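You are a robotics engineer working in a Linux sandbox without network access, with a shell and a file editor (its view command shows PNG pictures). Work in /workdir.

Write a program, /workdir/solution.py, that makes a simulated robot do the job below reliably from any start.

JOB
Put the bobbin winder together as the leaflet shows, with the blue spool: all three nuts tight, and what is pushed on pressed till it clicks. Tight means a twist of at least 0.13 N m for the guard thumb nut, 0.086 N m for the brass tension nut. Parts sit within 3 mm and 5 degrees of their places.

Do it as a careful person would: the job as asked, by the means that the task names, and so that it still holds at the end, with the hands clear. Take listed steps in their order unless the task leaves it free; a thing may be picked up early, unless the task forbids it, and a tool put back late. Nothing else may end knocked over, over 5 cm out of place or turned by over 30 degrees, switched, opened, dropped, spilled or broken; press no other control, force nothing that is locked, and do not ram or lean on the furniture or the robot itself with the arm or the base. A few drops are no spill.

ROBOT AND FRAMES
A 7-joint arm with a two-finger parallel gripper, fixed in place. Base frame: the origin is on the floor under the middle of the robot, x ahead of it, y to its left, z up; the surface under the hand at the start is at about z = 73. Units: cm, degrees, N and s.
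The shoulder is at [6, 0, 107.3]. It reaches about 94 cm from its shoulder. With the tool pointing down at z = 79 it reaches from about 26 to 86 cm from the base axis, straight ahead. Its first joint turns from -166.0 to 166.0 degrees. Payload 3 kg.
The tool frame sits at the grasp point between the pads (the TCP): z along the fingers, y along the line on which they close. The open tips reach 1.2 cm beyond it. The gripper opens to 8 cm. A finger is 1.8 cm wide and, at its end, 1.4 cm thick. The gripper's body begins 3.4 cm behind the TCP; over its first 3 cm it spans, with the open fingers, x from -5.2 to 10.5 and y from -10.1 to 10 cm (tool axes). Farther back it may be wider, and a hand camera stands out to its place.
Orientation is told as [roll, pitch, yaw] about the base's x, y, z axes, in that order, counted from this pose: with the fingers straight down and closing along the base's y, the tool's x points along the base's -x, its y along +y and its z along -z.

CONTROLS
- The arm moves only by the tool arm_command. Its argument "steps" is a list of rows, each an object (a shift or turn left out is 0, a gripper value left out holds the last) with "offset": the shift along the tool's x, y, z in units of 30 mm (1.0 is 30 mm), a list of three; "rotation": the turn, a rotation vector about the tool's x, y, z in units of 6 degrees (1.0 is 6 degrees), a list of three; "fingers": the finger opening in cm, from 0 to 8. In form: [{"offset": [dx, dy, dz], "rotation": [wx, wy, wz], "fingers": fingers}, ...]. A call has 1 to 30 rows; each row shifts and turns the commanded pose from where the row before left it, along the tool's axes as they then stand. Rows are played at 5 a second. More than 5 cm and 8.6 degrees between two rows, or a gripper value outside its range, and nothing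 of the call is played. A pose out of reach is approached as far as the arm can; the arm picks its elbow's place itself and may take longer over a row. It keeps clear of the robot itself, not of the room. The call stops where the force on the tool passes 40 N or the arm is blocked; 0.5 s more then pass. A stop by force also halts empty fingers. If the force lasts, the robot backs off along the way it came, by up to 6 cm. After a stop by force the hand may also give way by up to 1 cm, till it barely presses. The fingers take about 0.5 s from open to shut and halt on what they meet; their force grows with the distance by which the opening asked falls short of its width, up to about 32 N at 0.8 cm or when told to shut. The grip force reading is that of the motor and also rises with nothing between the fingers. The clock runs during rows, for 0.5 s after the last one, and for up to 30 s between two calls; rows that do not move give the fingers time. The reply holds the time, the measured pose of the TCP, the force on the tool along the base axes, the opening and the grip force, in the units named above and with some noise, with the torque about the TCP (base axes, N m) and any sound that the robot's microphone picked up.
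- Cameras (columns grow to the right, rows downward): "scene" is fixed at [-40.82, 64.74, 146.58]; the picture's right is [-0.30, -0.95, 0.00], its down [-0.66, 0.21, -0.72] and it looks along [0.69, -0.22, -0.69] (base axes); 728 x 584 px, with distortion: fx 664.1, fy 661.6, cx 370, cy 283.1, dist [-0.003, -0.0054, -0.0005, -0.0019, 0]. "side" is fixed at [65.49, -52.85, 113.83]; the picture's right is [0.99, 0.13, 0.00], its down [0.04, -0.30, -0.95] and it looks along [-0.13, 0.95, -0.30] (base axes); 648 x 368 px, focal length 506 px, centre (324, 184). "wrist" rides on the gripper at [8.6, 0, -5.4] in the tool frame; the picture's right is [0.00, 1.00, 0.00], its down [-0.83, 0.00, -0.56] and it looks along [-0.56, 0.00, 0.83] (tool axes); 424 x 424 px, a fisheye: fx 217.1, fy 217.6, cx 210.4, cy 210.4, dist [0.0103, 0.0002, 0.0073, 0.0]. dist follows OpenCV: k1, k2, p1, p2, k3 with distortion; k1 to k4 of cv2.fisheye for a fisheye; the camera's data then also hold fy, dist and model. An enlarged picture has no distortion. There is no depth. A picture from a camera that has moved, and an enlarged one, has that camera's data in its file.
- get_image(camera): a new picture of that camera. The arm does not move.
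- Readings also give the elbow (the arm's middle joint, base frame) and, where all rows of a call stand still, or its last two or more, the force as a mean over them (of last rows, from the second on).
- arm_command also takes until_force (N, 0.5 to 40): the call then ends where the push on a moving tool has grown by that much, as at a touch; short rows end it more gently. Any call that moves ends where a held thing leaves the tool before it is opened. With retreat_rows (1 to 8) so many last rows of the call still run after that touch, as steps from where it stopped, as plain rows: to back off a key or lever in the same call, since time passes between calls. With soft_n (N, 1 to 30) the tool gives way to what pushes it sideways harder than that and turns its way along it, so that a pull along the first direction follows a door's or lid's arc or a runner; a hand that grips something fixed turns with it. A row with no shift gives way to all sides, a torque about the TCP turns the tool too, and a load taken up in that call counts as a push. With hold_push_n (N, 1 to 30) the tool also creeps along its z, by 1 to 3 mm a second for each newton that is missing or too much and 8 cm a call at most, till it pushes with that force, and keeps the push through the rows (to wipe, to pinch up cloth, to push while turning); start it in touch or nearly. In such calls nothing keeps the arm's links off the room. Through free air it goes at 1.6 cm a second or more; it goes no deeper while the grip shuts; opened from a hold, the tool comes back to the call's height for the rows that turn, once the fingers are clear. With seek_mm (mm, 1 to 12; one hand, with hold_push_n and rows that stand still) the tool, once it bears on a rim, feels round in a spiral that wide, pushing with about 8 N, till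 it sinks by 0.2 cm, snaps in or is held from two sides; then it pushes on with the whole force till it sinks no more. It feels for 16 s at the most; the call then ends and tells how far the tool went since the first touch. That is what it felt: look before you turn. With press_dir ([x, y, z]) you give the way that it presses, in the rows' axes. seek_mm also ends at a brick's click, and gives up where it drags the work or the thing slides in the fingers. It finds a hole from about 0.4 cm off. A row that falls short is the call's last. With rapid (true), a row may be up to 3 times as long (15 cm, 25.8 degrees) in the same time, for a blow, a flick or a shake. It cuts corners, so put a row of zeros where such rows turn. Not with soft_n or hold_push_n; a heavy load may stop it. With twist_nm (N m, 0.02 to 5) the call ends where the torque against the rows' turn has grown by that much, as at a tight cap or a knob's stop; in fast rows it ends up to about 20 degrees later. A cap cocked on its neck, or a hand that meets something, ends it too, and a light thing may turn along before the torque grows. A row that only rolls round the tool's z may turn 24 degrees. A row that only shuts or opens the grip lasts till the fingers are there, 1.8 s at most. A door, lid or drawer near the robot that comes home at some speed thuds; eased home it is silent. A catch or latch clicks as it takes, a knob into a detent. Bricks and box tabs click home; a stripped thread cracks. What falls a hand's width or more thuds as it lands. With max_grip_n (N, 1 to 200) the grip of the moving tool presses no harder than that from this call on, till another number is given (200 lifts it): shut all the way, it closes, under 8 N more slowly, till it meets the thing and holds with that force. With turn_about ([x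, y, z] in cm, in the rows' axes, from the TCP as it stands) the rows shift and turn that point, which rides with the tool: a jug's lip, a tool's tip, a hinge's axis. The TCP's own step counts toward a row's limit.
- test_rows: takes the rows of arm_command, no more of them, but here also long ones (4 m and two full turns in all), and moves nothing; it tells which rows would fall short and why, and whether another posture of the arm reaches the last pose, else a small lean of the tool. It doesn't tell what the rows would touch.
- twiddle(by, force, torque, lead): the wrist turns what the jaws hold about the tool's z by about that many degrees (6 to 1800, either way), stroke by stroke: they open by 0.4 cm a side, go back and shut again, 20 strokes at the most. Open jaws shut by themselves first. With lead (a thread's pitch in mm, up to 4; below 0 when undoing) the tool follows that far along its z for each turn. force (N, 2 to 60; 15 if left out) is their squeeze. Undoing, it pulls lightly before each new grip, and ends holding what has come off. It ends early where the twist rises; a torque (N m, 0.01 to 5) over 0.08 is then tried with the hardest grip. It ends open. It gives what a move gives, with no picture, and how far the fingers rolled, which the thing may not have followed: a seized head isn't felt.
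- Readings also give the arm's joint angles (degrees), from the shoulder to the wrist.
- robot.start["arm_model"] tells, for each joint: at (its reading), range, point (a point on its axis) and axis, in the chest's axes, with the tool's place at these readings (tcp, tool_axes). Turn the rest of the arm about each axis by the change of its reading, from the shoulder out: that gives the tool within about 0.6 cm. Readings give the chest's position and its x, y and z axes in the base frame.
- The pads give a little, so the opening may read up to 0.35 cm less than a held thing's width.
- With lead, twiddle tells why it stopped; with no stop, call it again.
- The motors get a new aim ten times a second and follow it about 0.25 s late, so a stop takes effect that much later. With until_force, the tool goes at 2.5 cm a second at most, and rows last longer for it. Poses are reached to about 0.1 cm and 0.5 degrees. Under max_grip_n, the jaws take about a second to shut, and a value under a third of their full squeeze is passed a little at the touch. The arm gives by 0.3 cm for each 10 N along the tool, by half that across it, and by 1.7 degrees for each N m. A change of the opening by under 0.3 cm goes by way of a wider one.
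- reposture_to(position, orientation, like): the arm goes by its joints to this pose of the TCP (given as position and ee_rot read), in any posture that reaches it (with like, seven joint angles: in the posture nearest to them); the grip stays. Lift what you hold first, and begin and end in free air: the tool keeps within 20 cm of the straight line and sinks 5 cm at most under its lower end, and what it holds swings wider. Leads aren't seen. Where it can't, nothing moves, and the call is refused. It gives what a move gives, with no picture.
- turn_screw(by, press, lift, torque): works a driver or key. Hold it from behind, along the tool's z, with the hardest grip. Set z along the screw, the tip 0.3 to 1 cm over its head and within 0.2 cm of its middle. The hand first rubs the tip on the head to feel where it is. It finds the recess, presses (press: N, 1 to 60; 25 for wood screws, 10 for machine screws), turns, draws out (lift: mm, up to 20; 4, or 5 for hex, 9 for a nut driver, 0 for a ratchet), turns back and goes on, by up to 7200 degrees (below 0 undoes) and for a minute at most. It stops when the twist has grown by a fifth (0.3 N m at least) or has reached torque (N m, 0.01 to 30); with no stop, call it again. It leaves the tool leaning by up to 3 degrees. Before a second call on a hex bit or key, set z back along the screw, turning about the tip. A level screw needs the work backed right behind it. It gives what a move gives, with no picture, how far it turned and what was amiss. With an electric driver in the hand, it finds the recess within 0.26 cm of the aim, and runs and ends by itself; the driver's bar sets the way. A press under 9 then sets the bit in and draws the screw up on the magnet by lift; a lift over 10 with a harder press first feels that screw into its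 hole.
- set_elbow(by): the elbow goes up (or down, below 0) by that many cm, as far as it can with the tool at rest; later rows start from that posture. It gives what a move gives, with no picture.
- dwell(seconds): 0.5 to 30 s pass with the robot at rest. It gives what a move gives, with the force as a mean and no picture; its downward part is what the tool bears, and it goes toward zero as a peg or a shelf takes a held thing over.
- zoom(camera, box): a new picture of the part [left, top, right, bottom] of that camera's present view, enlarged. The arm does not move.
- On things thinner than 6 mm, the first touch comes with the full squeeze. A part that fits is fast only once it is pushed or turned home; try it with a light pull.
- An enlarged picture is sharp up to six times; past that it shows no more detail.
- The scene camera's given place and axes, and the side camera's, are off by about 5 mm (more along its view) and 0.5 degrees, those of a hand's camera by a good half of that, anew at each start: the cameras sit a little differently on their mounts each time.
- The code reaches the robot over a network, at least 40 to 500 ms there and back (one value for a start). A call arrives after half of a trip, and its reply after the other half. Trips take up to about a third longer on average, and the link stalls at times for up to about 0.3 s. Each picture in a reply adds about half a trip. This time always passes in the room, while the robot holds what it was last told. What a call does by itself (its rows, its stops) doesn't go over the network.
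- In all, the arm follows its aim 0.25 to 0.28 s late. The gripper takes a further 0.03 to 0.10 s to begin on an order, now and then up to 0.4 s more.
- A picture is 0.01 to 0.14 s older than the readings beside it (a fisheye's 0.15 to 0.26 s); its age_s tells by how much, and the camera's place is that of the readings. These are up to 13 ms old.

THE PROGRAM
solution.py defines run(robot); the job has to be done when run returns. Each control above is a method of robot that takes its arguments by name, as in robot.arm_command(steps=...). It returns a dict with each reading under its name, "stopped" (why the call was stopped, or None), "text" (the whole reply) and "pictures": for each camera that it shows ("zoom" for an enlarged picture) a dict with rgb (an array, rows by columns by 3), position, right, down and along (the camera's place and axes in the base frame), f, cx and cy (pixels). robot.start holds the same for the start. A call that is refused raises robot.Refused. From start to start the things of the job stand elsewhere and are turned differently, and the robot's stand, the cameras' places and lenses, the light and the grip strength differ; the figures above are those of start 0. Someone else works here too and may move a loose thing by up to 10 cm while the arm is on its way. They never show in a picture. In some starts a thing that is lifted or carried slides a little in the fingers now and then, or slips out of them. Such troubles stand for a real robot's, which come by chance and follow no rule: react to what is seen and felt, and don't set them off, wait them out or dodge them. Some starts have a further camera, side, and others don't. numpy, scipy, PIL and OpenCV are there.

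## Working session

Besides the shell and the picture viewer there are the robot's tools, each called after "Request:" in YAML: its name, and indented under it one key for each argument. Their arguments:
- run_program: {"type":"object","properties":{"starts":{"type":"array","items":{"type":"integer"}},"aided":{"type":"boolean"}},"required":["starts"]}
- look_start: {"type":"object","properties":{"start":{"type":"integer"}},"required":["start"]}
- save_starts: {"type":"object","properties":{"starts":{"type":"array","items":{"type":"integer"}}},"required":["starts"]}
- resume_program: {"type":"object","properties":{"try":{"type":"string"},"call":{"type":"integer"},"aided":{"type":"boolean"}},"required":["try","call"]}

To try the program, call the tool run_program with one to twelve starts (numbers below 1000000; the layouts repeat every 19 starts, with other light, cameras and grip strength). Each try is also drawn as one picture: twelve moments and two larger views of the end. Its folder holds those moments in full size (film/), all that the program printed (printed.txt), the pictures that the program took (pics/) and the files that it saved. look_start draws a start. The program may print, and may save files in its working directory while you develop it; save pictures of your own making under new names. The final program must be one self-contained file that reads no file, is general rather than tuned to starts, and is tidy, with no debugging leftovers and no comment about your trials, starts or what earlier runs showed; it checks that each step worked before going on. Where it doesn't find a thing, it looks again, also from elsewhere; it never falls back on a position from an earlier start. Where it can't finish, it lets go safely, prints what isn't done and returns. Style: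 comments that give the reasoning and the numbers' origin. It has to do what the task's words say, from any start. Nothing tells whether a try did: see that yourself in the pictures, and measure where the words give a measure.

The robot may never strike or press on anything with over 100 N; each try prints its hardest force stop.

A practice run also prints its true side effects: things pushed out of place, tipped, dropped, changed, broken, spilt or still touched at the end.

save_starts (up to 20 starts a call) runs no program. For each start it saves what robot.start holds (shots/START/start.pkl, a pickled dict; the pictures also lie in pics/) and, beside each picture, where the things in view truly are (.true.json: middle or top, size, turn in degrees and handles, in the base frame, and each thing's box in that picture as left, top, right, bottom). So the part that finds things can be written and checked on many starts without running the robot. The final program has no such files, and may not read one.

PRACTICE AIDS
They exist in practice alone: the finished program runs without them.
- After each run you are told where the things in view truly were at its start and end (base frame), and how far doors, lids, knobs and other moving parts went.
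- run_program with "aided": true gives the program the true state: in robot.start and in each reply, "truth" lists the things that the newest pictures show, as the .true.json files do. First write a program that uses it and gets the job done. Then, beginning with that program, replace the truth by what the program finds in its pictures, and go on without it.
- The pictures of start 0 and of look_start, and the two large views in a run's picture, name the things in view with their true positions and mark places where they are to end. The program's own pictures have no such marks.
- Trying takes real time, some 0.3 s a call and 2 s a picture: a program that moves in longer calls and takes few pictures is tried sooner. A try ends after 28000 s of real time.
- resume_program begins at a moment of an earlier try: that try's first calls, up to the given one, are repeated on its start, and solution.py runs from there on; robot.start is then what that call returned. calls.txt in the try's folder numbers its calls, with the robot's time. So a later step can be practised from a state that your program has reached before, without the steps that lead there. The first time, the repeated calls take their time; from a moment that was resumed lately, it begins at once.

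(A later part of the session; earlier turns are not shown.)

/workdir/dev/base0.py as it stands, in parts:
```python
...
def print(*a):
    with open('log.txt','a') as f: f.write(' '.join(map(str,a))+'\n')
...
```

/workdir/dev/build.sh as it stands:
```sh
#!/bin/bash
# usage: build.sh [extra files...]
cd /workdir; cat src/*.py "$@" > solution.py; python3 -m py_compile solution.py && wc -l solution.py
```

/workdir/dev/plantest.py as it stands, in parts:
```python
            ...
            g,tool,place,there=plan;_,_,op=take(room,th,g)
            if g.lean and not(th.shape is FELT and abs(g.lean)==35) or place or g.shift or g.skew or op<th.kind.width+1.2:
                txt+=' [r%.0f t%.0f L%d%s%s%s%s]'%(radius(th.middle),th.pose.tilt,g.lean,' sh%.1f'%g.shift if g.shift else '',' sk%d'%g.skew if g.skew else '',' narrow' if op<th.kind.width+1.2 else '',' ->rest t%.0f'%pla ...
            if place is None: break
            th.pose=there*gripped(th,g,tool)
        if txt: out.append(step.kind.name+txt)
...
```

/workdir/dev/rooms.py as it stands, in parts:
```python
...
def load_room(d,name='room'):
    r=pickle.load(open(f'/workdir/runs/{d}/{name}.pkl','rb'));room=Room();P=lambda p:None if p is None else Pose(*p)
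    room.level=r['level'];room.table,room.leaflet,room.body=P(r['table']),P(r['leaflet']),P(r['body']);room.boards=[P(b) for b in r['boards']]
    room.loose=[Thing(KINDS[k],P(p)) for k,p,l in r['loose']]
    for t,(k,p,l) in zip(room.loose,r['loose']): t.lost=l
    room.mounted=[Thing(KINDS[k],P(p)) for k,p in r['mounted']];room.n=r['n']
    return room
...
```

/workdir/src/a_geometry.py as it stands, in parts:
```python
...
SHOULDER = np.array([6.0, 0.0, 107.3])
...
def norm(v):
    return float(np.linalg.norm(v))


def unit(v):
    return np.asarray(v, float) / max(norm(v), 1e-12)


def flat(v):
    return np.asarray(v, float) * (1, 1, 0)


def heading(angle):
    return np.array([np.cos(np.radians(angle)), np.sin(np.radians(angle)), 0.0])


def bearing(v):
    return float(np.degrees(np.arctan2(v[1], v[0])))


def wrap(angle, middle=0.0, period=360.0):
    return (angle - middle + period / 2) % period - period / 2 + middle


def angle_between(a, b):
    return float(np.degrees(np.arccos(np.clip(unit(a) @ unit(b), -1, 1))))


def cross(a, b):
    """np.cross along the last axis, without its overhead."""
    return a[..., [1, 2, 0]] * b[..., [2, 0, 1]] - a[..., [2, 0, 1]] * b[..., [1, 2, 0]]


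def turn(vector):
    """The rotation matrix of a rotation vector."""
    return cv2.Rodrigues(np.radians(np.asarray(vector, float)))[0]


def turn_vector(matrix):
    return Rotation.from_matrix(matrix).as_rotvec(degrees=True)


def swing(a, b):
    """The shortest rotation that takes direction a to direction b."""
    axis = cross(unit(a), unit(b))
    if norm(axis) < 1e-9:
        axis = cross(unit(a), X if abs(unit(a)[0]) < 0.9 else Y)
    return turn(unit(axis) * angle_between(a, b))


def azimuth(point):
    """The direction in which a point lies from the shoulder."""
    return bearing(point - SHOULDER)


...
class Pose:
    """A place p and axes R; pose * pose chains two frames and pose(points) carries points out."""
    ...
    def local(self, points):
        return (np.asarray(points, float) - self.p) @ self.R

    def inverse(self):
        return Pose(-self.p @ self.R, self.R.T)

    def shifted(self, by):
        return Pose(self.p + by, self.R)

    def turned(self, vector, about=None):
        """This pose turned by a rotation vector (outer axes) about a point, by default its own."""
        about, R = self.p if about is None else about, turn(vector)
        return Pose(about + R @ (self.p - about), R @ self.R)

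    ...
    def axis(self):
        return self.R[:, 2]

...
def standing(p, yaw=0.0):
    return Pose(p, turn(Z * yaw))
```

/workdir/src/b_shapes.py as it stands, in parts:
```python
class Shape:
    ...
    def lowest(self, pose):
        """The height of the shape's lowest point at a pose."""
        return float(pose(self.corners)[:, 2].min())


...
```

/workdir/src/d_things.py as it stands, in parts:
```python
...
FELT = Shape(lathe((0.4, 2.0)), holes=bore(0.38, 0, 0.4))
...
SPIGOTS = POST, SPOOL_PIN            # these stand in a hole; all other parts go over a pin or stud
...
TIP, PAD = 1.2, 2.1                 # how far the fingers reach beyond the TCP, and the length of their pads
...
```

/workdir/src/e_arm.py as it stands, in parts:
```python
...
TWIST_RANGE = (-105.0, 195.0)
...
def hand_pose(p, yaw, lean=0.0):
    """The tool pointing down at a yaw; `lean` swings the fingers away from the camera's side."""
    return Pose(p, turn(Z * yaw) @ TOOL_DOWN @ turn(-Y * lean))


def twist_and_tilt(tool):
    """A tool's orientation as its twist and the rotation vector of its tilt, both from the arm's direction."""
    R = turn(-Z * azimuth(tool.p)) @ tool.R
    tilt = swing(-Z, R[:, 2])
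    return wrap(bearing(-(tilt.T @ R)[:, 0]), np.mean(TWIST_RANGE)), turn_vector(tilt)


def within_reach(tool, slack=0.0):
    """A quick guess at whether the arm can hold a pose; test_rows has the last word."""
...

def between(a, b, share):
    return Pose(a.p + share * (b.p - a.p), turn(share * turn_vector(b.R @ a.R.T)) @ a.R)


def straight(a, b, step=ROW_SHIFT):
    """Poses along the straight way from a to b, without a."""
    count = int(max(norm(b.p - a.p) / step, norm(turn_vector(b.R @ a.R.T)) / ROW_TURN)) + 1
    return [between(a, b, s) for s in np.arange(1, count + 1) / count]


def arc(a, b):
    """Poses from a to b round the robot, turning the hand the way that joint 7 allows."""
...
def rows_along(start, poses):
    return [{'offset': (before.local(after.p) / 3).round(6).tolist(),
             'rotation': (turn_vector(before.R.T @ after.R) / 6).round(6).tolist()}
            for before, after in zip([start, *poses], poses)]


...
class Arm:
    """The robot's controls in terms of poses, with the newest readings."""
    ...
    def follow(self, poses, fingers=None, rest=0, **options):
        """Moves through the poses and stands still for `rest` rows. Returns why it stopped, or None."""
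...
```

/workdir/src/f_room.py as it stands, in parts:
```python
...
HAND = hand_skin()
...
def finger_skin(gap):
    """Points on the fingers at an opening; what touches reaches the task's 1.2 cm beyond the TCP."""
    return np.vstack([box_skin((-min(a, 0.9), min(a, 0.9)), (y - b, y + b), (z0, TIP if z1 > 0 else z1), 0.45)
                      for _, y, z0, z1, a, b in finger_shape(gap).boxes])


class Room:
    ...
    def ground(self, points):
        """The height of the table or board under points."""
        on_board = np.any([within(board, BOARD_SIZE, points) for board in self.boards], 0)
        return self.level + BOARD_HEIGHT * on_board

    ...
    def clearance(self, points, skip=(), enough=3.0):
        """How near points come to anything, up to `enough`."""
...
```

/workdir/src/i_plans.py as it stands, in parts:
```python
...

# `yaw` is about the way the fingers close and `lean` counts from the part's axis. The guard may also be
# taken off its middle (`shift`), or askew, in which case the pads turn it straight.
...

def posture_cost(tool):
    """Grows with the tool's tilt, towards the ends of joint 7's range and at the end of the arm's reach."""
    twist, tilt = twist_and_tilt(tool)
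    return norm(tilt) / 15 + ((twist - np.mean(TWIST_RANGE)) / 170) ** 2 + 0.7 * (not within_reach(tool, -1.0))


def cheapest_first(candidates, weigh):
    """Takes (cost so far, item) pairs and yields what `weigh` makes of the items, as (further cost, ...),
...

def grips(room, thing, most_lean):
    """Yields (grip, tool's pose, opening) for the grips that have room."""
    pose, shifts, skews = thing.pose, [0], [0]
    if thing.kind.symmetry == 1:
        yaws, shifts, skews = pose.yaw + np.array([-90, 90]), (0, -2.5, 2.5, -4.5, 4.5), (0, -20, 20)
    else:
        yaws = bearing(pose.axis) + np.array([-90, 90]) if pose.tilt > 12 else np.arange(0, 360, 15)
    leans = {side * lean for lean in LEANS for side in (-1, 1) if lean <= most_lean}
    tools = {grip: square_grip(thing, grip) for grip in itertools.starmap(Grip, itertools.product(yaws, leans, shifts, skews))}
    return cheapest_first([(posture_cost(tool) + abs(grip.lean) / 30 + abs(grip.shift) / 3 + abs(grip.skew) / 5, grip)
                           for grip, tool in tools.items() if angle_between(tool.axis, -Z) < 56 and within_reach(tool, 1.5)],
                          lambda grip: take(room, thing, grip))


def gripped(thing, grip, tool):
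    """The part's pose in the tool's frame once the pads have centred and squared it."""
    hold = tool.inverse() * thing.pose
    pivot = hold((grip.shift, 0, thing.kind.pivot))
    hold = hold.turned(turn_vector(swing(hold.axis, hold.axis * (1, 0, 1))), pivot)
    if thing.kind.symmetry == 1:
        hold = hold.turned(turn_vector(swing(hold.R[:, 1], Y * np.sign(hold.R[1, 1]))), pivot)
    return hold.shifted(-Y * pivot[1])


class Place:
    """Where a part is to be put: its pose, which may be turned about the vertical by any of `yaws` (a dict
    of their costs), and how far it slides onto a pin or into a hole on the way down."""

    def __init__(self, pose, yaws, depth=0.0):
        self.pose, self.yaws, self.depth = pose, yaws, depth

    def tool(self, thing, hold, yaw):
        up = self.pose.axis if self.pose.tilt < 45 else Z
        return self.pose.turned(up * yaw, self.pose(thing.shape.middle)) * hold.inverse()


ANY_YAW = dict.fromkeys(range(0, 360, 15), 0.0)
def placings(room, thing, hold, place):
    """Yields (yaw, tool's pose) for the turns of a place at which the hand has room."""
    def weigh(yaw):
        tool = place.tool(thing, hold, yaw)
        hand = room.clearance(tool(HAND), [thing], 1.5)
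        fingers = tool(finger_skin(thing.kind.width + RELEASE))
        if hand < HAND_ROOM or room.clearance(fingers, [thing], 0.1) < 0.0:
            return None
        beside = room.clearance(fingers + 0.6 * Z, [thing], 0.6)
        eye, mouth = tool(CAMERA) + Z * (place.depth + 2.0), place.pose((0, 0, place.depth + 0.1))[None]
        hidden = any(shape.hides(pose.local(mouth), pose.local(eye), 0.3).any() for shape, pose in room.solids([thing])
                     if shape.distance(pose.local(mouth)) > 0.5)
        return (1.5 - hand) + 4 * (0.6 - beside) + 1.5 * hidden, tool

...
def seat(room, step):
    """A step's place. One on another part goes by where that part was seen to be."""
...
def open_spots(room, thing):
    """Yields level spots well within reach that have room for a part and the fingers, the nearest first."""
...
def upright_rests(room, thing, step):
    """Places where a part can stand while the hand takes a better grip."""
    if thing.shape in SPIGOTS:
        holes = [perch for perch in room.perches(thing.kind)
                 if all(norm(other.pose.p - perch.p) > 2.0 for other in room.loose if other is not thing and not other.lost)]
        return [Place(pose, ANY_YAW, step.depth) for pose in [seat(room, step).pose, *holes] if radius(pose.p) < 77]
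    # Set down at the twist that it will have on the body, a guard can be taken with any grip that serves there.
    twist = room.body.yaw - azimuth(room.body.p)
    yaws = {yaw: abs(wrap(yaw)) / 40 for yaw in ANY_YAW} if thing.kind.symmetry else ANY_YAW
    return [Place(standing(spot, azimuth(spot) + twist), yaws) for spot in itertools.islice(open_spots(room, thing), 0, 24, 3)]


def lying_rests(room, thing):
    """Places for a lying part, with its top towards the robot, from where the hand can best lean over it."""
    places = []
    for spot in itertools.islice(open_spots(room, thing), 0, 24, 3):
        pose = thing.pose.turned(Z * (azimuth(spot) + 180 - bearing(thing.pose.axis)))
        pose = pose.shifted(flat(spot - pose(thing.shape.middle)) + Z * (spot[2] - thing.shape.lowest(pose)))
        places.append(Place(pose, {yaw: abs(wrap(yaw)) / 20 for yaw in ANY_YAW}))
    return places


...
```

View /tmp/a.png

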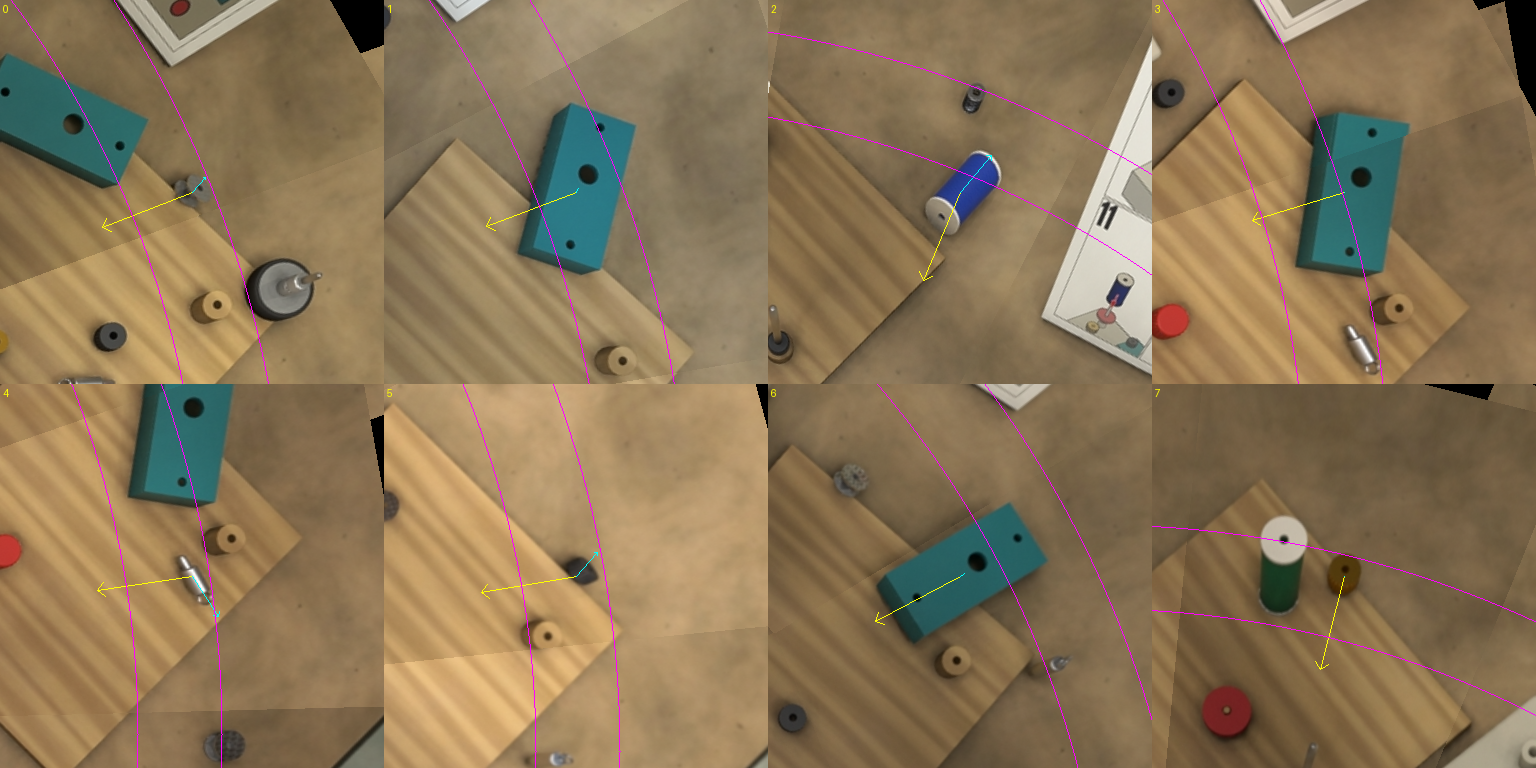

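```bash
cd /workdir; python3 - <<'E'
p='src/i_plans.py';s=open(p).read()
a=s.index("# `yaw` is about");b=s.index("def posture_cost")
s=s[:a]+'''# `yaw` is about the way the fingers close and `lean` counts from the part's axis. Where room or reach is
# lacking, the guard is taken off its middle (`shift`), and any part with the pads' edge (`short`) or askew.
Grip = collections.namedtuple('Grip', 'yaw lean shift short skew')
LEANS = (0, 15, 25, 35, 45, 53, 62, 70, 80, 90)
HAND_ROOM = 0.3                     # the least that the hand keeps from anything
RELEASE = 0.8                       # how much wider than a part the fingers open to let it go


def bare_grip(thing, grip):
    """The tool's pose for a grip, without regard to what is in the way, and the part's width between the pads."""
    kind, pose, wish = thing.kind, thing.pose, heading(grip.yaw)
    if kind.symmetry == 1:
        line = pose.R[:, 1]
    elif pose.tilt > 12:            # the hand is 20 cm wide, so only a level line leaves it room
        line = unit(cross(Z, pose.axis))
    else:
        line = unit(wish - (wish @ pose.axis) * pose.axis)
    line = turn(Z * grip.skew) @ line * np.sign(line @ wish)
    down = unit((pose.axis @ line) * line - pose.axis)
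    R = np.column_stack([cross(line, down), line, down]) @ turn(-Y * grip.lean)
    pivot, width, skew = pose((grip.shift, 0, kind.pivot)), kind.width, np.radians(abs(grip.skew))
    if kind.symmetry == 1:
        width = (width + 1.4 * np.sin(skew)) / np.cos(skew)
    elif skew:
        across = (pose(thing.shape.corners) - pivot) @ line
        pivot, width = pivot + line * (across.max() + across.min()) / 2, np.ptp(across)
    return Pose(pivot - (kind.tips + TIP - kind.pivot) * R[:, 2] - grip.short * unit(flat(R[:, 2])), R), width


def pad_cover(thing, grip, tool):
    """The length of the part that the pads cover; their edge may miss a round part's middle by a little."""
    low, high = thing.kind.band
    line = tool.local(thing.pose([(grip.shift, 0, z) for z in np.linspace(low, high, 40)]))
    beyond = min(0.1 * thing.kind.width, 0.3) * (grip.short > 0)
    covered = (np.abs(line[:, 0]) < 0.85 + beyond) & (line[:, 2] > TIP - PAD) & (line[:, 2] < TIP + beyond)
    return (high - low) * covered.mean()


def take(room, thing, grip):
    """(cost, tool's pose, opening) of a grip raised till the fingertips are free, or None if it has no room."""
    options, (lowest, width) = [], bare_grip(thing, grip)
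    for opening, cost in ((min(width + 1.6, 8.0), 0.0), (min(width + 0.9, 8.0), 0.5)):
        tool, fingers = lowest, np.vstack([finger_skin(round(gap, 1)) for gap in (opening, min(width + 0.5, 8.0))])
        for _ in range(6):
            lacking = 0.15 - room.clearance(tool(fingers), enough=0.15)
            if lacking < 0.03:
                break
            tool, cost = tool.shifted(Z * lacking), cost + lacking
        if lacking >= 0.03 or pad_cover(thing, grip, tool) < min(0.35, np.ptp(thing.kind.band) / 2):
            continue
        hand = room.clearance(tool(HAND), enough=1.5)
        if hand >= HAND_ROOM and within_reach(tool, 0.5):
            beside = room.clearance(tool(fingers) + 0.6 * Z, [thing], 0.7)
            options.append((cost + (1.5 - hand) + 4 * (0.7 - beside), tool, opening))
    return min(options, key=lambda option: option[0], default=None)


'''+s[b:]
a=s.index("def grips(room");b=s.index("def gripped")
s=s[:a]+'''def grips(room, thing, most_lean, rough=False):
    """Yields (grip, tool's pose, opening) for the grips that have room; rough ones only serve to carry."""
    pose, shifts, skews = thing.pose, [0], [0]
    if thing.kind.symmetry == 1:
        yaws, shifts, skews = pose.yaw + np.array([-90, 90]), (0, -2.5, 2.5, -5, 5), (0, -15, 15, -28, 28)
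    elif pose.tilt > 12:
        yaws, skews = bearing(pose.axis) + np.array([-90, 90]), (0, -20, 20, -40, 40, -60, 60)
    else:
        yaws = np.arange(0, 360, 15)
    leans = {side * lean for lean in LEANS for side in (-1, 1) if lean <= most_lean}
    choices = itertools.product(yaws, leans, shifts, *(((0, 0.5), skews) if rough else ([0], [0])))
    tools = {grip: bare_grip(thing, grip)[0] for grip in itertools.starmap(Grip, choices)}
    return cheapest_first([(posture_cost(tool) + abs(grip.lean) / 30 + abs(grip.shift) / 3 + 4 * grip.short
                            + abs(grip.skew) / 8, grip) for grip, tool in tools.items()
                           if angle_between(tool.axis, -Z) < 56 and within_reach(tool, 1.0)],
                          lambda grip: take(room, thing, grip))


'''+s[b:]
a=s.index("def lying_rests");
s=s[:a]+'''def nearer_rests(room, thing):
    """Places for a part just as it lies. With its top towards the robot, the hand can best lean over it."""
    places = []
    for spot in itertools.islice(open_spots(room, thing), 0, 24, 3):
        pose = thing.pose.turned(Z * (azimuth(spot) + 180 - bearing(thing.pose.axis)))
        pose = pose.shifted(flat(spot - pose(thing.shape.middle)) + Z * (spot[2] - thing.shape.lowest(pose)))
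        places.append(Place(pose, {yaw: abs(wrap(yaw)) / 20 * (pose.tilt > 45) for yaw in ANY_YAW}))
    return places


Plan_ = collections.namedtuple('Plan_', 'grip tool place there')


def plans(room, thing, step, regripped):
    """Yields the ways to get a part nearer to its seat, the best first: straight there (the place is then
    None); else to stand somewhere for a better grip; else just to somewhere with more room and reach."""
    if thing.kind.reversible and thing.pose.axis @ (Z - 5 * heading(azimuth(thing.middle)) * (thing.pose.tilt > 70)) < 0:
        thing.pose = thing.pose.turned(180 * thing.pose.R[:, 0], thing.middle)
    upright = thing.pose.tilt < (10 if thing.shape in SPIGOTS else 4)
    # The felt must be held at a slant, for the rod to pass the hand.
    stages = [(45 if regripped or thing.shape is FELT else 15, False, lambda: [seat(room, step)])] * upright
    stages += [(62, False, lambda: upright_rests(room, thing, step)), (90, True, lambda: nearer_rests(room, thing))]
    for number, (most_lean, rough, places) in enumerate(stages):
        places, hopeless = places(), set()
        for grip, tool, _ in grips(room, thing, most_lean, rough):
            hold = tool.inverse() * thing.pose if rough else gripped(thing, grip, tool)
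            # What a lean allows at a place doesn't depend on the side from which a round part was taken.
            for place in places:
                if rough or thing.kind.symmetry or (grip.lean, place) not in hopeless:
                    placing = next(placings(room, thing, hold, place), None)
                    if placing:
                        yield Plan_(grip, tool, None if upright and number == 0 else place, placing[1])
                        break
                    hopeless.add((grip.lean, place))
'''
s=s.replace("fingers = tool(finger_skin(thing.kind.width + RELEASE))\n        if hand < HAND_ROOM or room.clearance(fingers, [thing], 0.1) < 0.0:","fingers = tool(finger_skin(thing.kind.width + RELEASE))\n        if hand < HAND_ROOM or room.clearance(fingers + place.drop * Z, [thing], 0.1) < 0.0:")
s=s.replace('''    def __init__(self, pose, yaws, depth=0.0):
        self.pose, self.yaws, self.depth = pose, yaws, depth
''','''    def __init__(self, pose, yaws, depth=0.0, drop=0.0):
        self.pose, self.yaws, self.depth, self.drop = pose, yaws, depth, drop
''').replace("up = self.pose.axis if self.pose.tilt < 45 else Z","up = self.pose.axis if self.depth else Z")
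s=s.replace("of their costs), and how far it slides onto a pin or into a hole on the way down.","of their costs), how far it slides onto a pin or into a hole on the way down, and how far over the\n    place it may be let go if the fingers touch first.")
s=s.replace("for yaw in ANY_YAW}))\n    return places","for yaw in ANY_YAW}, drop=0.3))\n    return places")
s=s.replace("Place(standing(spot, azimuth(spot) + twist), yaws)","Place(standing(spot, azimuth(spot) + twist), yaws, drop=0.2)")
open(p,'w').write(s)
s=open('dev/plantest.py').read()
s=s.replace("' sk%d'%g.skew if g.skew else ''","(' sk%d'%g.skew if g.skew else '')+(' short' if g.short else '')")
s=s.replace("th.pose=there*gripped(th,g,tool)","th.pose=place.pose if place.pose.tilt>60 else standing(place.pose.p*(1,1,0)+Z*(place.pose.p[2] if place.pose.tilt<1 else room.ground(place.pose.p)),(there*gripped(th,g,tool)).yaw)")
s=s.replace("if g.lean and not(th.shape is FELT and abs(g.lean)==35) or","if abs(g.lean)>15 and not(th.shape is FELT and abs(g.lean)==35) or")
open('dev/plantest.py','w').write(s)
E
(python3 dev/plantest.py 0 1 2 3 4 5 6 7 8 9 > /tmp/o1 2>&1 & python3 dev/plantest.py 10 11 12 13 14 15 16 17 18 > /tmp/o2 2>&1; wait); cat /tmp/o1 /tmp/o2
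```

```text
0 3s seats r<=67 wheel guard [r81 t0 L0 sh2.5]; brass nut [r63 t33 L-25 ->rest t0]; blue spool [r60 t90 L90 sk20 ->rest t90] [r58 t90 L-62 ->rest t0]
1 3s seats r<=63 wheel guard [r72 t5 L0 ->rest t0]; bobbin [r43 t27 L-25 ->rest t0]; blue spool [r61 t90 L-90 ->rest t90] [r59 t90 L-62 ->rest t0]
2 3s seats r<=54 drive wheel [r70 t11 L0 ->rest t0]; guide post [r67 t90 L-62 ->rest t0]
3 2s seats r<=63 wheel guard [r81 t5 L15 ->rest t0]
4 3s seats r<=63 drive wheel [r89 t0 L-45 ->rest t0]; guide post [r72 t90 L-62 ->rest t0]; bobbin [r85 t25 L45 short ->rest t25]
5 3s seats r<=64 guide post [r57 t90 L-62 narrow ->rest t0]; spring NOPLAN r87 tilt0; spool cap [r71 t19 L-45 ->rest t0]
6 3s seats r<=68 wheel guard NOPLAN r83 tilt5; guide post [r70 t90 L62 ->rest t0]
7 3s seats r<=62 guide post [r62 t90 L-90 ->rest t90] [r56 t90 L-62 ->rest t0]; spring [r87 t0 L-35 ->rest t0]; blue spool [r78 t90 L-62 ->rest t0]
8 2s seats r<=64 guide post [r58 t90 L90 ->rest t90] [r56 t90 L-62 ->rest t0]
9 2s seats r<=72 guide post [r85 t90 L-62 ->rest t0]
10 2s seats r<=60 wheel guard [r80 t6 L15 sh2.5 ->rest t0]; guide post [r61 t90 L62 ->rest t0]; spool cap [r53 t28 L-25 ->rest t0]
11 3s seats r<=75 wheel guard NOPLAN r87 tilt0; guide post NOPLAN r86 tilt90; bobbin [r88 t0 L-35 ->rest t0]; spool cap [r81 t23 L35 ->rest t0]
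12 2s seats r<=57 guide post [r62 t90 L53 ->rest t0]
13 2s seats r<=64 guide post [r50 t90 L-62 ->rest t0]
14 2s seats r<=70 wheel guard [r49 t8 L0 ->rest t0]; thumb nut [r85 t41 L62 ->rest t41]
15 6s seats r<=75 wheel guard NOPLAN r77 tilt6; speed knob [r62 t25 L-25 ->rest t0]; bobbin [r73 t27 L25 ->rest t0]; brass nut [r85 t0 L25 short narrow ->rest t0]
16 2s seats r<=60 guide post [r45 t90 L62 ->rest t0]
17 2s seats r<=77 wheel guard [r80 t10 L15 ->rest t0]; guide post [r74 t90 L-62 ->rest t0]
18 2s seats r<=64 thumb nut [r66 t21 L-15 ->rest t0]; guide post [r56 t90 L62 ->rest t0]
```

```bash
cd /workdir; cat > /tmp/t2.py <<'E'
exec(open('/workdir/dev/rooms.py').read())
for s,name in [(15,'wheel guard'),(6,'wheel guard'),(11,'wheel guard'),(11,'guide post'),(5,'spring')]:
    room=load_room('rooms',str(s));th=[t for t in room.loose if t.kind.name==name][0]
    print(s,name,th.pose.p,th.pose.axis,room.level,'grips',len(list(grips(room,th,90,True))),'spots',len(list(open_spots(room,th))))
    rows=[]
    yaws=th.pose.yaw+np.array([-90,90]) if th.kind.symmetry==1 else bearing(th.pose.axis)+np.array([-90,90]) if th.pose.tilt>12 else range(0,360,15)
    for g in itertools.starmap(Grip,itertools.product(yaws,[a*b for a in LEANS for b in (-1,1)],(0,-2.5,2.5,-5,5) if th.kind.symmetry==1 else [0],(0,.5),(0,-15,15,-28,28) if th.kind.symmetry==1 else (0,-20,20,-40,40,-60,60) if th.pose.tilt>12 else [0])):
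        t,w=bare_grip(th,g)
        if angle_between(t.axis,-Z)>56: continue
        back=t.p-21*t.axis-SHOULDER;al=back@t.axis;st=np.hypot(al,norm(back-al*t.axis)-8.8)
        if st<73.5: rows.append((round(st,1),round(twist_and_tilt(t)[0]),[round(float(x),1) for x in g[1:]],round(angle_between(t.axis,-Z)),'hand %.2f'%room.clearance(t(HAND)),'fing %.2f'%room.clearance(t(finger_skin(min(8,round(w+.9,1))))),'cov %.2f'%pad_cover(th,g,t)))
    rows.sort(key=lambda r:(max(r[0],71.5)+(0 if float(r[4][5:])>0 else 3)))
    for r in rows[:6]: print('   ',*r)
E
python3 /tmp/t2.py
```

```text
15 wheel guard [73.519 36.043 74.059] [0.086 0.06  0.995] 73.20190373150407 grips 177 spots 0
    70.8 183 [0.0, 0.0, 0.0, 0.0] 6 hand 0.98 fing 0.28 cov 1.57
    70.7 168 [0.0, 0.0, 0.0, -15.0] 6 hand 1.67 fing 0.29 cov 1.57
    70.6 198 [0.0, 0.0, 0.0, 15.0] 6 hand 1.27 fing 0.37 cov 1.57
    70.4 155 [0.0, 0.0, 0.0, -28.0] 5 hand 2.90 fing 0.18 cov 1.57
    70.3 211 [0.0, 0.0, 0.0, 28.0] 5 hand 1.86 fing 0.18 cov 1.57
    71.3 183 [0.0, 0.0, 0.5, 0.0] 6 hand 1.11 fing 0.30 cov 1.80
6 wheel guard [83.644 29.939 73.972] [0.059 0.064 0.996] 73.37659491905019 grips 32 spots 0
    71.1 205 [-15.0, -2.5, 0.0, -28.0] 10 hand 2.36 fing -0.06 cov 1.61
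    71.3 218 [-15.0, -2.5, 0.5, -15.0] 10 hand 2.38 fing 0.01 cov 1.80
    70.7 205 [-15.0, -2.5, 0.5, -28.0] 10 hand 2.35 fing -0.06 cov 1.80
    70.9 -126 [-15.0, -5.0, 0.0, 0.0] 11 hand 2.82 fing 0.16 cov 1.61
    70.2 219 [-15.0, -5.0, 0.0, -15.0] 10 hand 2.68 fing 0.15 cov 1.61
    69.7 206 [-15.0, -5.0, 0.0, -28.0] 10 hand 2.58 fing 0.14 cov 1.61
11 wheel guard [89.2   26.    73.817] [0. 0. 1.] 73.0170398106073 grips 1 spots 0
    71.2 219 [-25.0, -5.0, 0.5, -28.0] 25 hand 2.36 fing -0.20 cov 1.76
    71.0 217 [-35.0, -2.5, 0.0, -28.0] 35 hand 1.30 fing -0.07 cov 1.76
    70.7 217 [-35.0, -2.5, 0.5, -28.0] 35 hand 1.30 fing -0.07 cov 1.76
    70.2 219 [-35.0, -5.0, 0.0, -28.0] 35 hand 1.83 fing -0.20 cov 1.76
    71.4 -128 [-35.0, -5.0, 0.5, -15.0] 35 hand 1.90 fing -0.07 cov 1.76
    69.8 219 [-35.0, -5.0, 0.5, -28.0] 35 hand 2.03 fing -0.20 cov 1.76
11 guide post [89.2   15.169 74.414] [ 0.551 -0.835  0.   ] 73.0170398106073 grips 0 spots 3
    71.9 -125 [45.0, 0.0, 0.5, -60.0] 45 hand 0.26 fing -0.39 cov 2.25
    72.1 -125 [45.0, 0.0, 0.0, -60.0] 45 hand 0.26 fing -0.39 cov 2.25
    72.3 -125 [53.0, 0.0, 0.5, -60.0] 37 hand 1.24 fing -0.38 cov 2.25
    72.5 -125 [53.0, 0.0, 0.0, -60.0] 37 hand 1.24 fing -0.38 cov 2.25
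    73.0 55 [-62.0, 0.0, 0.5, -60.0] 28 hand 0.70 fing -0.32 cov 2.14
    73.0 -125 [62.0, 0.0, 0.5, -60.0] 28 hand 2.33 fing -0.32 cov 2.14
5 spring [66.3   62.5   73.758] [0. 0. 1.] 72.95780355639309 grips 0 spots 91
    71.9 14 [25.0, 0.0, 0.0, 0.0] 25 hand 0.24 fing -0.08 cov 1.19
    72.2 29 [25.0, 0.0, 0.5, 0.0] 25 hand 0.28 fing -0.08 cov 1.12
    72.6 29 [25.0, 0.0, 0.0, 0.0] 25 hand 0.63 fing -0.08 cov 1.19
    73.4 44 [25.0, 0.0, 0.5, 0.0] 25 hand 0.35 fing -0.08 cov 1.12
    71.3 224 [-45.0, 0.0, 0.5, 0.0] 45 hand -1.44 fing -0.22 cov 1.08
    71.2 224 [-53.0, 0.0, 0.0, 0.0] 53 hand -0.24 fing -0.24 cov 1.40
```

```bash
cd /workdir; python3 - <<'E'
import pickle,numpy as np
s=pickle.load(open('runs/015_start38/start.pkl','rb'))
m=s['arm_model'];print(m if len(str(m))<1500 else {k:str(v)[:1300] for k,v in m.items()})
E
```

```text
{'at': [34.93, -18.49, 1.83, 140.32, 0.69, 58.16, 36.31], 'range': [[-164.0, 164.0], [-99.0, 99.0], [-164.0, 164.0], [6.0, 174.0], [-164.0, 164.0], [-33.0, 179.0], [-209.0, 119.0]], 'point': [[6.0, 0.0, 0.0], [6.0, 0.0, 0.0], [-2.22, -5.74, 29.97], [4.04, -1.04, 32.58], [33.78, 20.93, 19.33], [33.78, 20.93, 19.33], [40.87, 26.14, 8.63]], 'axis': [[0.0, 0.0, 1.0], [-0.5726, 0.8198, 0.0], [-0.26, -0.1816, 0.9484], [-0.5972, 0.8021, -0.0101], [0.6846, 0.503, -0.5276], [-0.5921, 0.8059, 0.0001], [-0.0001, 0.0, -1.0]], 'slides': [False, False, False, False, False, False, False], 'tcp': [40.87, 26.14, -1.37], 'tool_axes': [[-1.0, 0.0001, 0.0001], [0.0001, 1.0, 0.0], [-0.0001, 0.0, -1.0]]}
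```

```bash
cd /workdir; python3 - <<'E'
p='src/e_arm.py';s=open(p).read()
a=s.index("def twist_and_tilt");b=s.index("def between")
s=s[:a]+'''def posture(tool):
    """The arm's stretch from shoulder to wrist, the wrist's bend and the hand's twist at a pose, with the elbow up.
    The lengths are those in robot.start['arm_model']: upper arm 32.7, forearm 39.3 with its axis 12 degrees off,
    then 8.8 out to joint 7's axis and 20.7 along it to the TCP."""
    hub = tool.p - 20.7 * tool.axis - SHOULDER
    forearm, side = unit(hub), unit(cross(Z, hub))
    for _ in range(3):
        out = unit(forearm - (forearm @ tool.axis) * tool.axis)
        wrist = hub - 8.8 * out
        stretch = norm(wrist)
        droop = np.degrees(np.arccos(np.clip((stretch ** 2 + 39.3 ** 2 - 32.7 ** 2) / (2 * stretch * 39.3), -1, 1)))
        forearm = turn((droop + 12.1) * side) @ wrist / stretch
    return stretch, angle_between(forearm, tool.axis), wrap(bearing(-out @ tool.R), np.mean(TWIST_RANGE))


def twist_and_tilt(tool):
    """A tool's orientation as its turn about itself and the rotation vector of its tilt, both from the arm's direction."""
    R = turn(-Z * azimuth(tool.p)) @ tool.R
    tilt = swing(-Z, R[:, 2])
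    return wrap(bearing(-(tilt.T @ R)[:, 0]), posture(tool)[2]), turn_vector(tilt)


def within_reach(tool, slack=0.0):
    """A quick guess at whether the arm can hold a pose; test_rows has the last word."""
    stretch, _, twist = posture(tool)
    return TWIST_RANGE[0] - 12 * slack <= twist <= TWIST_RANGE[1] + 12 * slack and 27.0 < stretch < STRETCH + slack


STRETCH = 71.3


'''+s[b:]
open(p,'w').write(s)
E
cat > /tmp/run7.py <<'E'
def run(robot):
    arm=Arm(robot);rng=np.random.default_rng(int(robot.start['position'][0]*100));out=[];moved=[]
    home=hand_pose(flat(SHOULDER)+55*heading(-60)+Z*100,-60+45)
    arm.follow(arc(arm.aim,arm.aim.shifted(Z*3))+arc(arm.aim.shifted(Z*3),home.shifted(Z*12))+straight(home.shifted(Z*12),home),rest=2)
    while len(out)<300:
        far=rng.random()<.5;r=rng.uniform(78,90) if far else rng.uniform(42,78)
        lean=rng.choice([0,15,25,35,45,53,62])*rng.choice([-1,1])
        g=hand_pose(flat(SHOULDER)+r*heading(-60)+Z*rng.uniform(74.5,80),rng.uniform(0,360),lean)
        st,bend,tw=posture(g)
        if st>73.2 or far and st<70.3 and -100<tw<190: continue
        over=g.shifted(Z*12);P=arc(arm.aim,over)+straight(over,g)
        few=P[::-1][::len(P)//30+1][::-1]
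        txt=robot.test_rows(steps=rows_along(arm.aim,few))['text'];ok='every row is in reach' in txt
        out.append((r,lean,st,bend,tw,twist_and_tilt(g)[0],ok,txt,posture(over)))
        if ok and len(moved)<30 and len(out)%4==0 and lean:
            s=arm.follow(P,rest=3);j=arm.reading['joint angles']
            moved.append((r,lean,st,bend,tw,j,norm(arm.tool.p-g.p),norm(turn_vector(arm.tool.R@g.R.T)),s,arm.reading['t']))
            arm.follow(straight(arm.aim,over)+arc(over,home),rest=2)
    pickle.dump((out,moved),open('reach.pkl','wb'))
E
dev/build.sh dev/hooks.py /tmp/run7.py
```

```text
1684 solution.py
```

Request:
run_program:
  starts: [0,12]

```text
start 0: the program ran to its end; ended at 411 s after 366 calls; force stops 0; side effects: none; picture: runs/016_start0/film.png
truly, at the start (base frame, cm): bobbin winder body middle [46.3, 46.0, 77.1], turned -31.0 degrees; drive wheel middle [83.7, 14.5, 74.9], turned -79.0 degrees; wheel guard middle [76.4, 40.1, 74.7], turned -144.0 degrees; tension disc middle [24.0, 56.0, 74.8], turned -49.0 degrees; tension disc middle [20.1, 60.5, 74.8], turned -49.0 degrees; tension spring middle [3.2, 78.7, 73.7], turned -179.0 degrees; felt pad middle [24.6, 69.8, 74.8], turned -49.0 degrees; tall blue spool middle [32.1, 54.5, 74.7], turned -138.0 degrees; motor pulley middle [50.7, 21.1, 73.6], turned 162.0 degrees; guard thumb nut middle [62.2, 37.4, 74.4], turned -87.0 degrees; guard thumb nut middle [62.8, 18.8, 74.4], turned -62.0 degrees; empty bobbin middle [76.0, 20.4, 74.3], turned 70.0 degrees; speed knob middle [48.4, 25.3, 73.9], turned -116.0 degrees; thread guide post middle [58.0, 13.6, 75.4], turned 7.0 degrees; brass tension nut middle [11.3, 63.1, 74.0], turned -176.0 degrees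; spool pin middle [30.5, 63.0, 78.6], turned -49.0 degrees
truly, at the end (base frame, cm): bobbin winder body middle [46.3, 46.0, 77.1], turned -31.0 degrees; drive wheel middle [83.7, 14.5, 74.9], turned -79.0 degrees; wheel guard middle [76.4, 40.1, 74.7], turned -144.0 degrees; tension disc middle [24.0, 56.0, 74.8], turned -49.0 degrees; tension disc middle [20.1, 60.5, 74.8], turned -49.0 degrees; tension spring middle [3.2, 78.7, 73.7], turned -179.0 degrees; felt pad middle [24.6, 69.8, 74.8], turned -49.0 degrees; tall blue spool middle [32.1, 54.5, 74.7], turned -138.0 degrees; motor pulley middle [50.7, 21.1, 73.6], turned 162.0 degrees; guard thumb nut middle [62.2, 37.4, 74.4], turned -87.0 degrees; guard thumb nut middle [62.8, 18.8, 74.4], turned -62.0 degrees; empty bobbin middle [76.0, 20.4, 74.3], turned 70.0 degrees; speed knob middle [48.4, 25.3, 73.9], turned -116.0 degrees; thread guide post middle [58.0, 13.6, 75.4], turned 7.0 degrees; brass tension nut middle [11.3, 63.1, 74.0], turned -176.0 degrees; spool pin middle [30.5, 63.0, 78.6], turned -49.0 degrees

start 12: the program ran to its end; ended at 348 s after 362 calls; force stops 0; side effects: none; picture: runs/016_start12/film.png
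truly, at the start (base frame, cm): bobbin winder body middle [38.1, 40.2, 77.1], turned 158.0 degrees; drive wheel middle [71.0, 3.3, 74.9], turned -47.0 degrees; wheel guard middle [46.3, 11.1, 74.7], turned -14.0 degrees; tension disc middle [14.4, 46.2, 74.8], turned -45.0 degrees; tension disc middle [10.1, 50.4, 74.8], turned -45.0 degrees; tension spring middle [0.3, 54.9, 74.5], turned -50.0 degrees; felt pad middle [14.0, 60.0, 74.8], turned -45.0 degrees; tall blue spool middle [-7.3, 64.2, 75.6], turned -163.0 degrees; motor pulley middle [66.9, -1.4, 73.6], turned -14.0 degrees; guard thumb nut middle [83.0, 12.6, 73.6], turned -87.0 degrees; guard thumb nut middle [53.3, 24.5, 74.4], turned 99.0 degrees; empty bobbin middle [66.5, 10.5, 74.3], turned -99.0 degrees; speed knob middle [70.4, 21.6, 74.7], turned 18.0 degrees; thread guide post middle [65.2, 17.1, 74.4], turned -179.0 degrees; brass tension nut middle [0.6, 62.6, 74.4], turned 5.0 degrees; spool pin middle [20.4, 53.6, 78.6], turned -45.0 degrees
truly, at the end (base frame, cm): bobbin winder body middle [38.1, 40.2, 77.1], turned 158.0 degrees; drive wheel middle [71.0, 3.3, 74.9], turned -47.0 degrees; wheel guard middle [46.3, 11.1, 74.7], turned -14.0 degrees; tension disc middle [14.4, 46.2, 74.8], turned -45.0 degrees; tension disc middle [10.1, 50.4, 74.8], turned -45.0 degrees; tension spring middle [0.3, 54.9, 74.5], turned -50.0 degrees; felt pad middle [14.0, 60.0, 74.8], turned -45.0 degrees; tall blue spool middle [-7.3, 64.2, 75.6], turned -163.0 degrees; motor pulley middle [66.9, -1.4, 73.6], turned -14.0 degrees; guard thumb nut middle [83.0, 12.6, 73.6], turned -87.0 degrees; guard thumb nut middle [53.3, 24.5, 74.4], turned 99.0 degrees; empty bobbin middle [66.5, 10.5, 74.3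], turned -99.0 degrees; speed knob middle [70.4, 21.6, 74.7], turned 18.0 degrees; thread guide post middle [65.2, 17.1, 74.4], turned -179.0 degrees; brass tension nut middle [0.6, 62.6, 74.4], turned 5.0 degrees; spool pin middle [20.4, 53.6, 78.6], turned -45.0 degrees
```

```bash
cd /workdir; python3 - <<'E'
import pickle,numpy as np,collections,re
O=[];M=[]
for d in ('016_start0','016_start12'):
    o,m=pickle.load(open(f'runs/{d}/reach.pkl','rb'));O+=o;M+=m
print('n',len(O),sum(o[6] for o in O))
S=np.array([[o[0],o[1],o[2],o[3],o[4],o[5],o[6],o[8][0],o[8][2]] for o in O])
mid=(S[:,4]>-95)&(S[:,4]<185)
for lo in np.arange(70.25,73.25,.25):
    m=mid&(S[:,2]>=lo)&(S[:,2]<lo+.25);print('stretch %.2f %d/%d'%(lo,S[m,6].sum(),m.sum()),end='; ')
print()
near=S[:,2]<71.2
for lo in list(range(-135,-85,10))+list(range(175,225,10)):
    m=near&(S[:,4]>=lo)&(S[:,4]<lo+10);print('twist %d %d/%d'%(lo,S[m,6].sum(),m.sum()),end='; ')
print()
bad=[o for o in O if not o[6] and o[2]<71.2 and -105<o[4]<195]
for o in bad[:25]: print('r%.0f L%d st%.1f bend%.0f tw%.0f geo%.0f over(%.1f %.0f %.0f)'%(*o[:6],*o[8]),re.sub(r'\s+',' ',o[7])[:130])
print(len(bad))
E_=[]
for m in M:
    j=m[5];E_.append((m[4]+j[6]))
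    if abs(m[4]+j[6])>15 or m[6]>.3 or m[7]>1.5 or m[8]: print('r%.0f L%d st%.1f bend%.0f tw%.0f'%m[:5],j,'%.2f %.1f'%m[6:8],m[8])
print(np.round(np.percentile(np.abs(E_),[50,80,95])))
E
```

```text
n 600 551
stretch 70.25 8/8; stretch 70.50 9/9; stretch 70.75 5/5; stretch 71.00 10/10; stretch 71.25 9/9; stretch 71.50 8/8; stretch 71.75 6/6; stretch 72.00 4/4; stretch 72.25 1/5; stretch 72.50 0/8; stretch 72.75 0/6; stretch 73.00 0/9; 
twist -135 13/18; twist -125 16/19; twist -115 17/20; twist -105 10/10; twist -95 6/6; twist 175 9/10; twist 185 11/11; twist 195 12/13; twist 205 27/29; twist 215 20/21; 
r51 L-62 st39.3 bend53 tw4 geo174 over(36.8 37 8) would fall short: row 19, 20, 21 (row 19: joint 5 at its end (1 is at the shoulder); short by 3.9 cm and 0.0 degrees; no clear pos
r50 L62 st38.3 bend55 tw177 geo5 over(35.6 39 173) would fall short: row 11, 12, 13 (row 11: joint 5 at its end (1 is at the shoulder); short by 3.8 cm and 0.0 degrees; no clear pos
r55 L62 st41.7 bend45 tw172 geo10 over(40.1 30 165) would fall short: row 11, 12 (row 11: joint 2, 5 at its end (1 is at the shoulder); short by 1.2 cm and 1.0 degrees; no clear post
3
r74 L15 st67.6 bend58 tw-116 [-23.6, 78.3, -58.9, 64.9, 48.5, 67.5, 89.3] 0.14 0.2 None
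r48 L25 st45.3 bend39 tw216 [-95.8, 38.0, 40.5, 125.6, -59.8, 56.6, -196.0] 0.07 0.4 None
r75 L35 st59.7 bend10 tw-25 [-53.5, 57.7, -13.1, 90.3, -48.8, -1.6, 66.7] 0.15 0.2 None
r61 L45 st52.9 bend14 tw187 [-132.7, 78.3, 65.0, 123.4, -146.0, 44.9, 84.5] 0.08 0.3 None
r64 L53 st61.9 bend70 tw140 [-121.0, 84.4, 62.6, 90.4, -22.3, 57.7, -101.5] 0.03 0.1 None
r55 L62 st46.3 bend53 tw153 [-144.8, 81.4, 60.6, 133.2, -25.9, 6.5, -81.8] 0.12 0.3 None
r53 L25 st54.0 bend54 tw198 [-108.5, 64.4, 58.5, 105.6, -64.0, 79.7, -169.6] 0.13 0.1 None
r52 L25 st48.9 bend47 tw144 [-127.0, 56.4, 60.9, 120.7, -37.5, 51.4, -101.7] 0.10 0.2 None
r48 L35 st50.0 bend61 tw159 [-128.2, 61.5, 62.5, 117.7, -35.6, 66.9, -119.7] 0.21 0.2 None
r88 L45 st70.5 bend14 tw42 [-80.9, 86.7, 39.6, 48.6, -36.3, 12.7, -15.2] 0.15 0.2 None
r55 L62 st52.8 bend66 tw152 [-139.0, 82.4, 60.7, 117.2, -16.3, 39.5, -103.1] 0.20 0.3 None
r75 L25 st62.0 bend17 tw-53 [-75.0, 58.3, 17.9, 83.9, -60.5, 27.1, 71.9] 0.07 0.2 None
r53 L25 st50.1 bend47 tw143 [-103.4, 39.5, 37.8, 120.0, -4.9, 43.1, -123.3] 0.09 0.1 None
r64 L35 st54.4 bend38 tw119 [-105.3, 49.1, 41.9, 112.3, 11.3, 24.6, -96.1] 0.06 0.2 None
r57 L-45 st53.5 bend56 tw38 [-12.1, 49.5, -39.3, 113.7, -20.9, 41.7, -54.6] 0.28 0.1 None
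r48 L-15 st39.9 bend17 tw-81 [-19.8, 32.4, -37.8, 134.2, 71.3, 35.2, 47.5] 0.21 0.3 None
r79 L53 st63.7 bend28 tw-112 [-14.2, 83.7, -54.1, 84.8, 36.4, 3.0, 43.7] 0.18 0.1 None
r71 L-53 st58.8 bend27 tw46 [-9.8, 77.8, -55.8, 105.6, -14.2, -15.6, -91.7] 0.39 0.3 None
r42 L25 st35.2 bend11 tw-120 [-2.7, 41.6, -55.0, 149.7, -50.7, -13.8, 115.0] 0.44 0.1 None
r66 L-35 st64.3 bend67 tw43 [95.1, -68.7, -131.3, 77.8, -74.1, 88.5, -28.1] 0.35 0.3 None
r54 L-35 st54.0 bend56 tw30 [82.9, -57.8, -129.4, 106.7, -69.8, 82.3, -11.0] 0.28 0.2 None
r63 L-15 st59.8 bend57 tw-10 [79.0, -59.5, -129.3, 91.7, -43.4, 67.6, 35.6] 0.51 0.3 None
r49 L53 st55.5 bend80 tw158 [46.6, -84.4, -109.4, 105.4, -36.5, 83.0, -110.1] 0.07 0.1 None
r61 L-25 st58.1 bend55 tw-39 [77.5, -54.2, -137.4, 99.5, -17.5, 53.8, 64.2] 0.16 0.2 None
r49 L25 st39.6 bend12 tw-100 [43.9, -79.0, -107.2, 137.8, -119.0, 80.1, 115.5] 0.14 0.2 None
r57 L25 st54.8 bend52 tw216 [66.8, -81.7, -104.1, 102.7, -88.9, 99.2, -190.0] 0.12 0.3 None
r64 L-25 st52.3 bend14 tw104 [64.2, -76.4, -115.2, 108.3, -111.9, 64.4, -78.6] 0.26 0.3 None
r73 L-45 st62.0 bend43 tw62 [86.9, -73.0, -122.6, 87.1, -112.7, 78.5, -58.3] 0.47 0.4 None
r70 L-15 st57.8 bend20 tw155 [65.8, -84.4, -107.8, 94.4, -99.3, 63.8, -119.4] 0.42 0.4 None
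r52 L25 st43.4 bend15 tw104 [37.5, -82.0, -116.6, 127.3, -94.4, 39.6, -12.3] 0.19 0.1 None
r63 L-15 st60.2 bend58 tw-3 [73.6, -68.7, -117.8, 88.9, -56.7, 77.2, 32.4] 0.25 0.3 None
r70 L-25 st55.9 bend8 tw160 [67.2, -79.0, -117.2, 98.1, -109.4, 51.4, -106.3] 0.25 0.2 None
r48 L53 st41.0 bend45 tw153 [24.0, -83.5, -121.4, 138.9, -64.1, 18.1, -54.7] 0.31 0.2 None
r69 L15 st65.4 bend60 tw151 [78.2, -82.2, -114.4, 72.5, -60.6, 77.1, -121.5] 0.11 0.2 None
r43 L-15 st39.9 bend32 tw20 [59.1, -42.2, -122.8, 136.0, -60.2, 52.7, 13.8] 0.37 0.2 None
r48 L-35 st39.8 bend24 tw-48 [52.7, -45.0, -125.7, 145.3, 8.3, 0.2, 87.7] 0.34 0.3 None
r58 L15 st53.1 bend45 tw142 [55.9, -72.8, -110.4, 107.9, -62.4, 67.0, -97.1] 0.15 0.0 None
r55 L-45 st56.2 bend65 tw-31 [63.4, -61.6, -130.9, 106.3, -8.9, 56.2, 60.0] 0.19 0.5 None
r54 L-25 st42.0 bend16 tw130 [54.8, -61.0, -122.6, 128.3, -117.7, 42.5, -89.8] 0.17 0.1 None
[22. 40. 72.]
```

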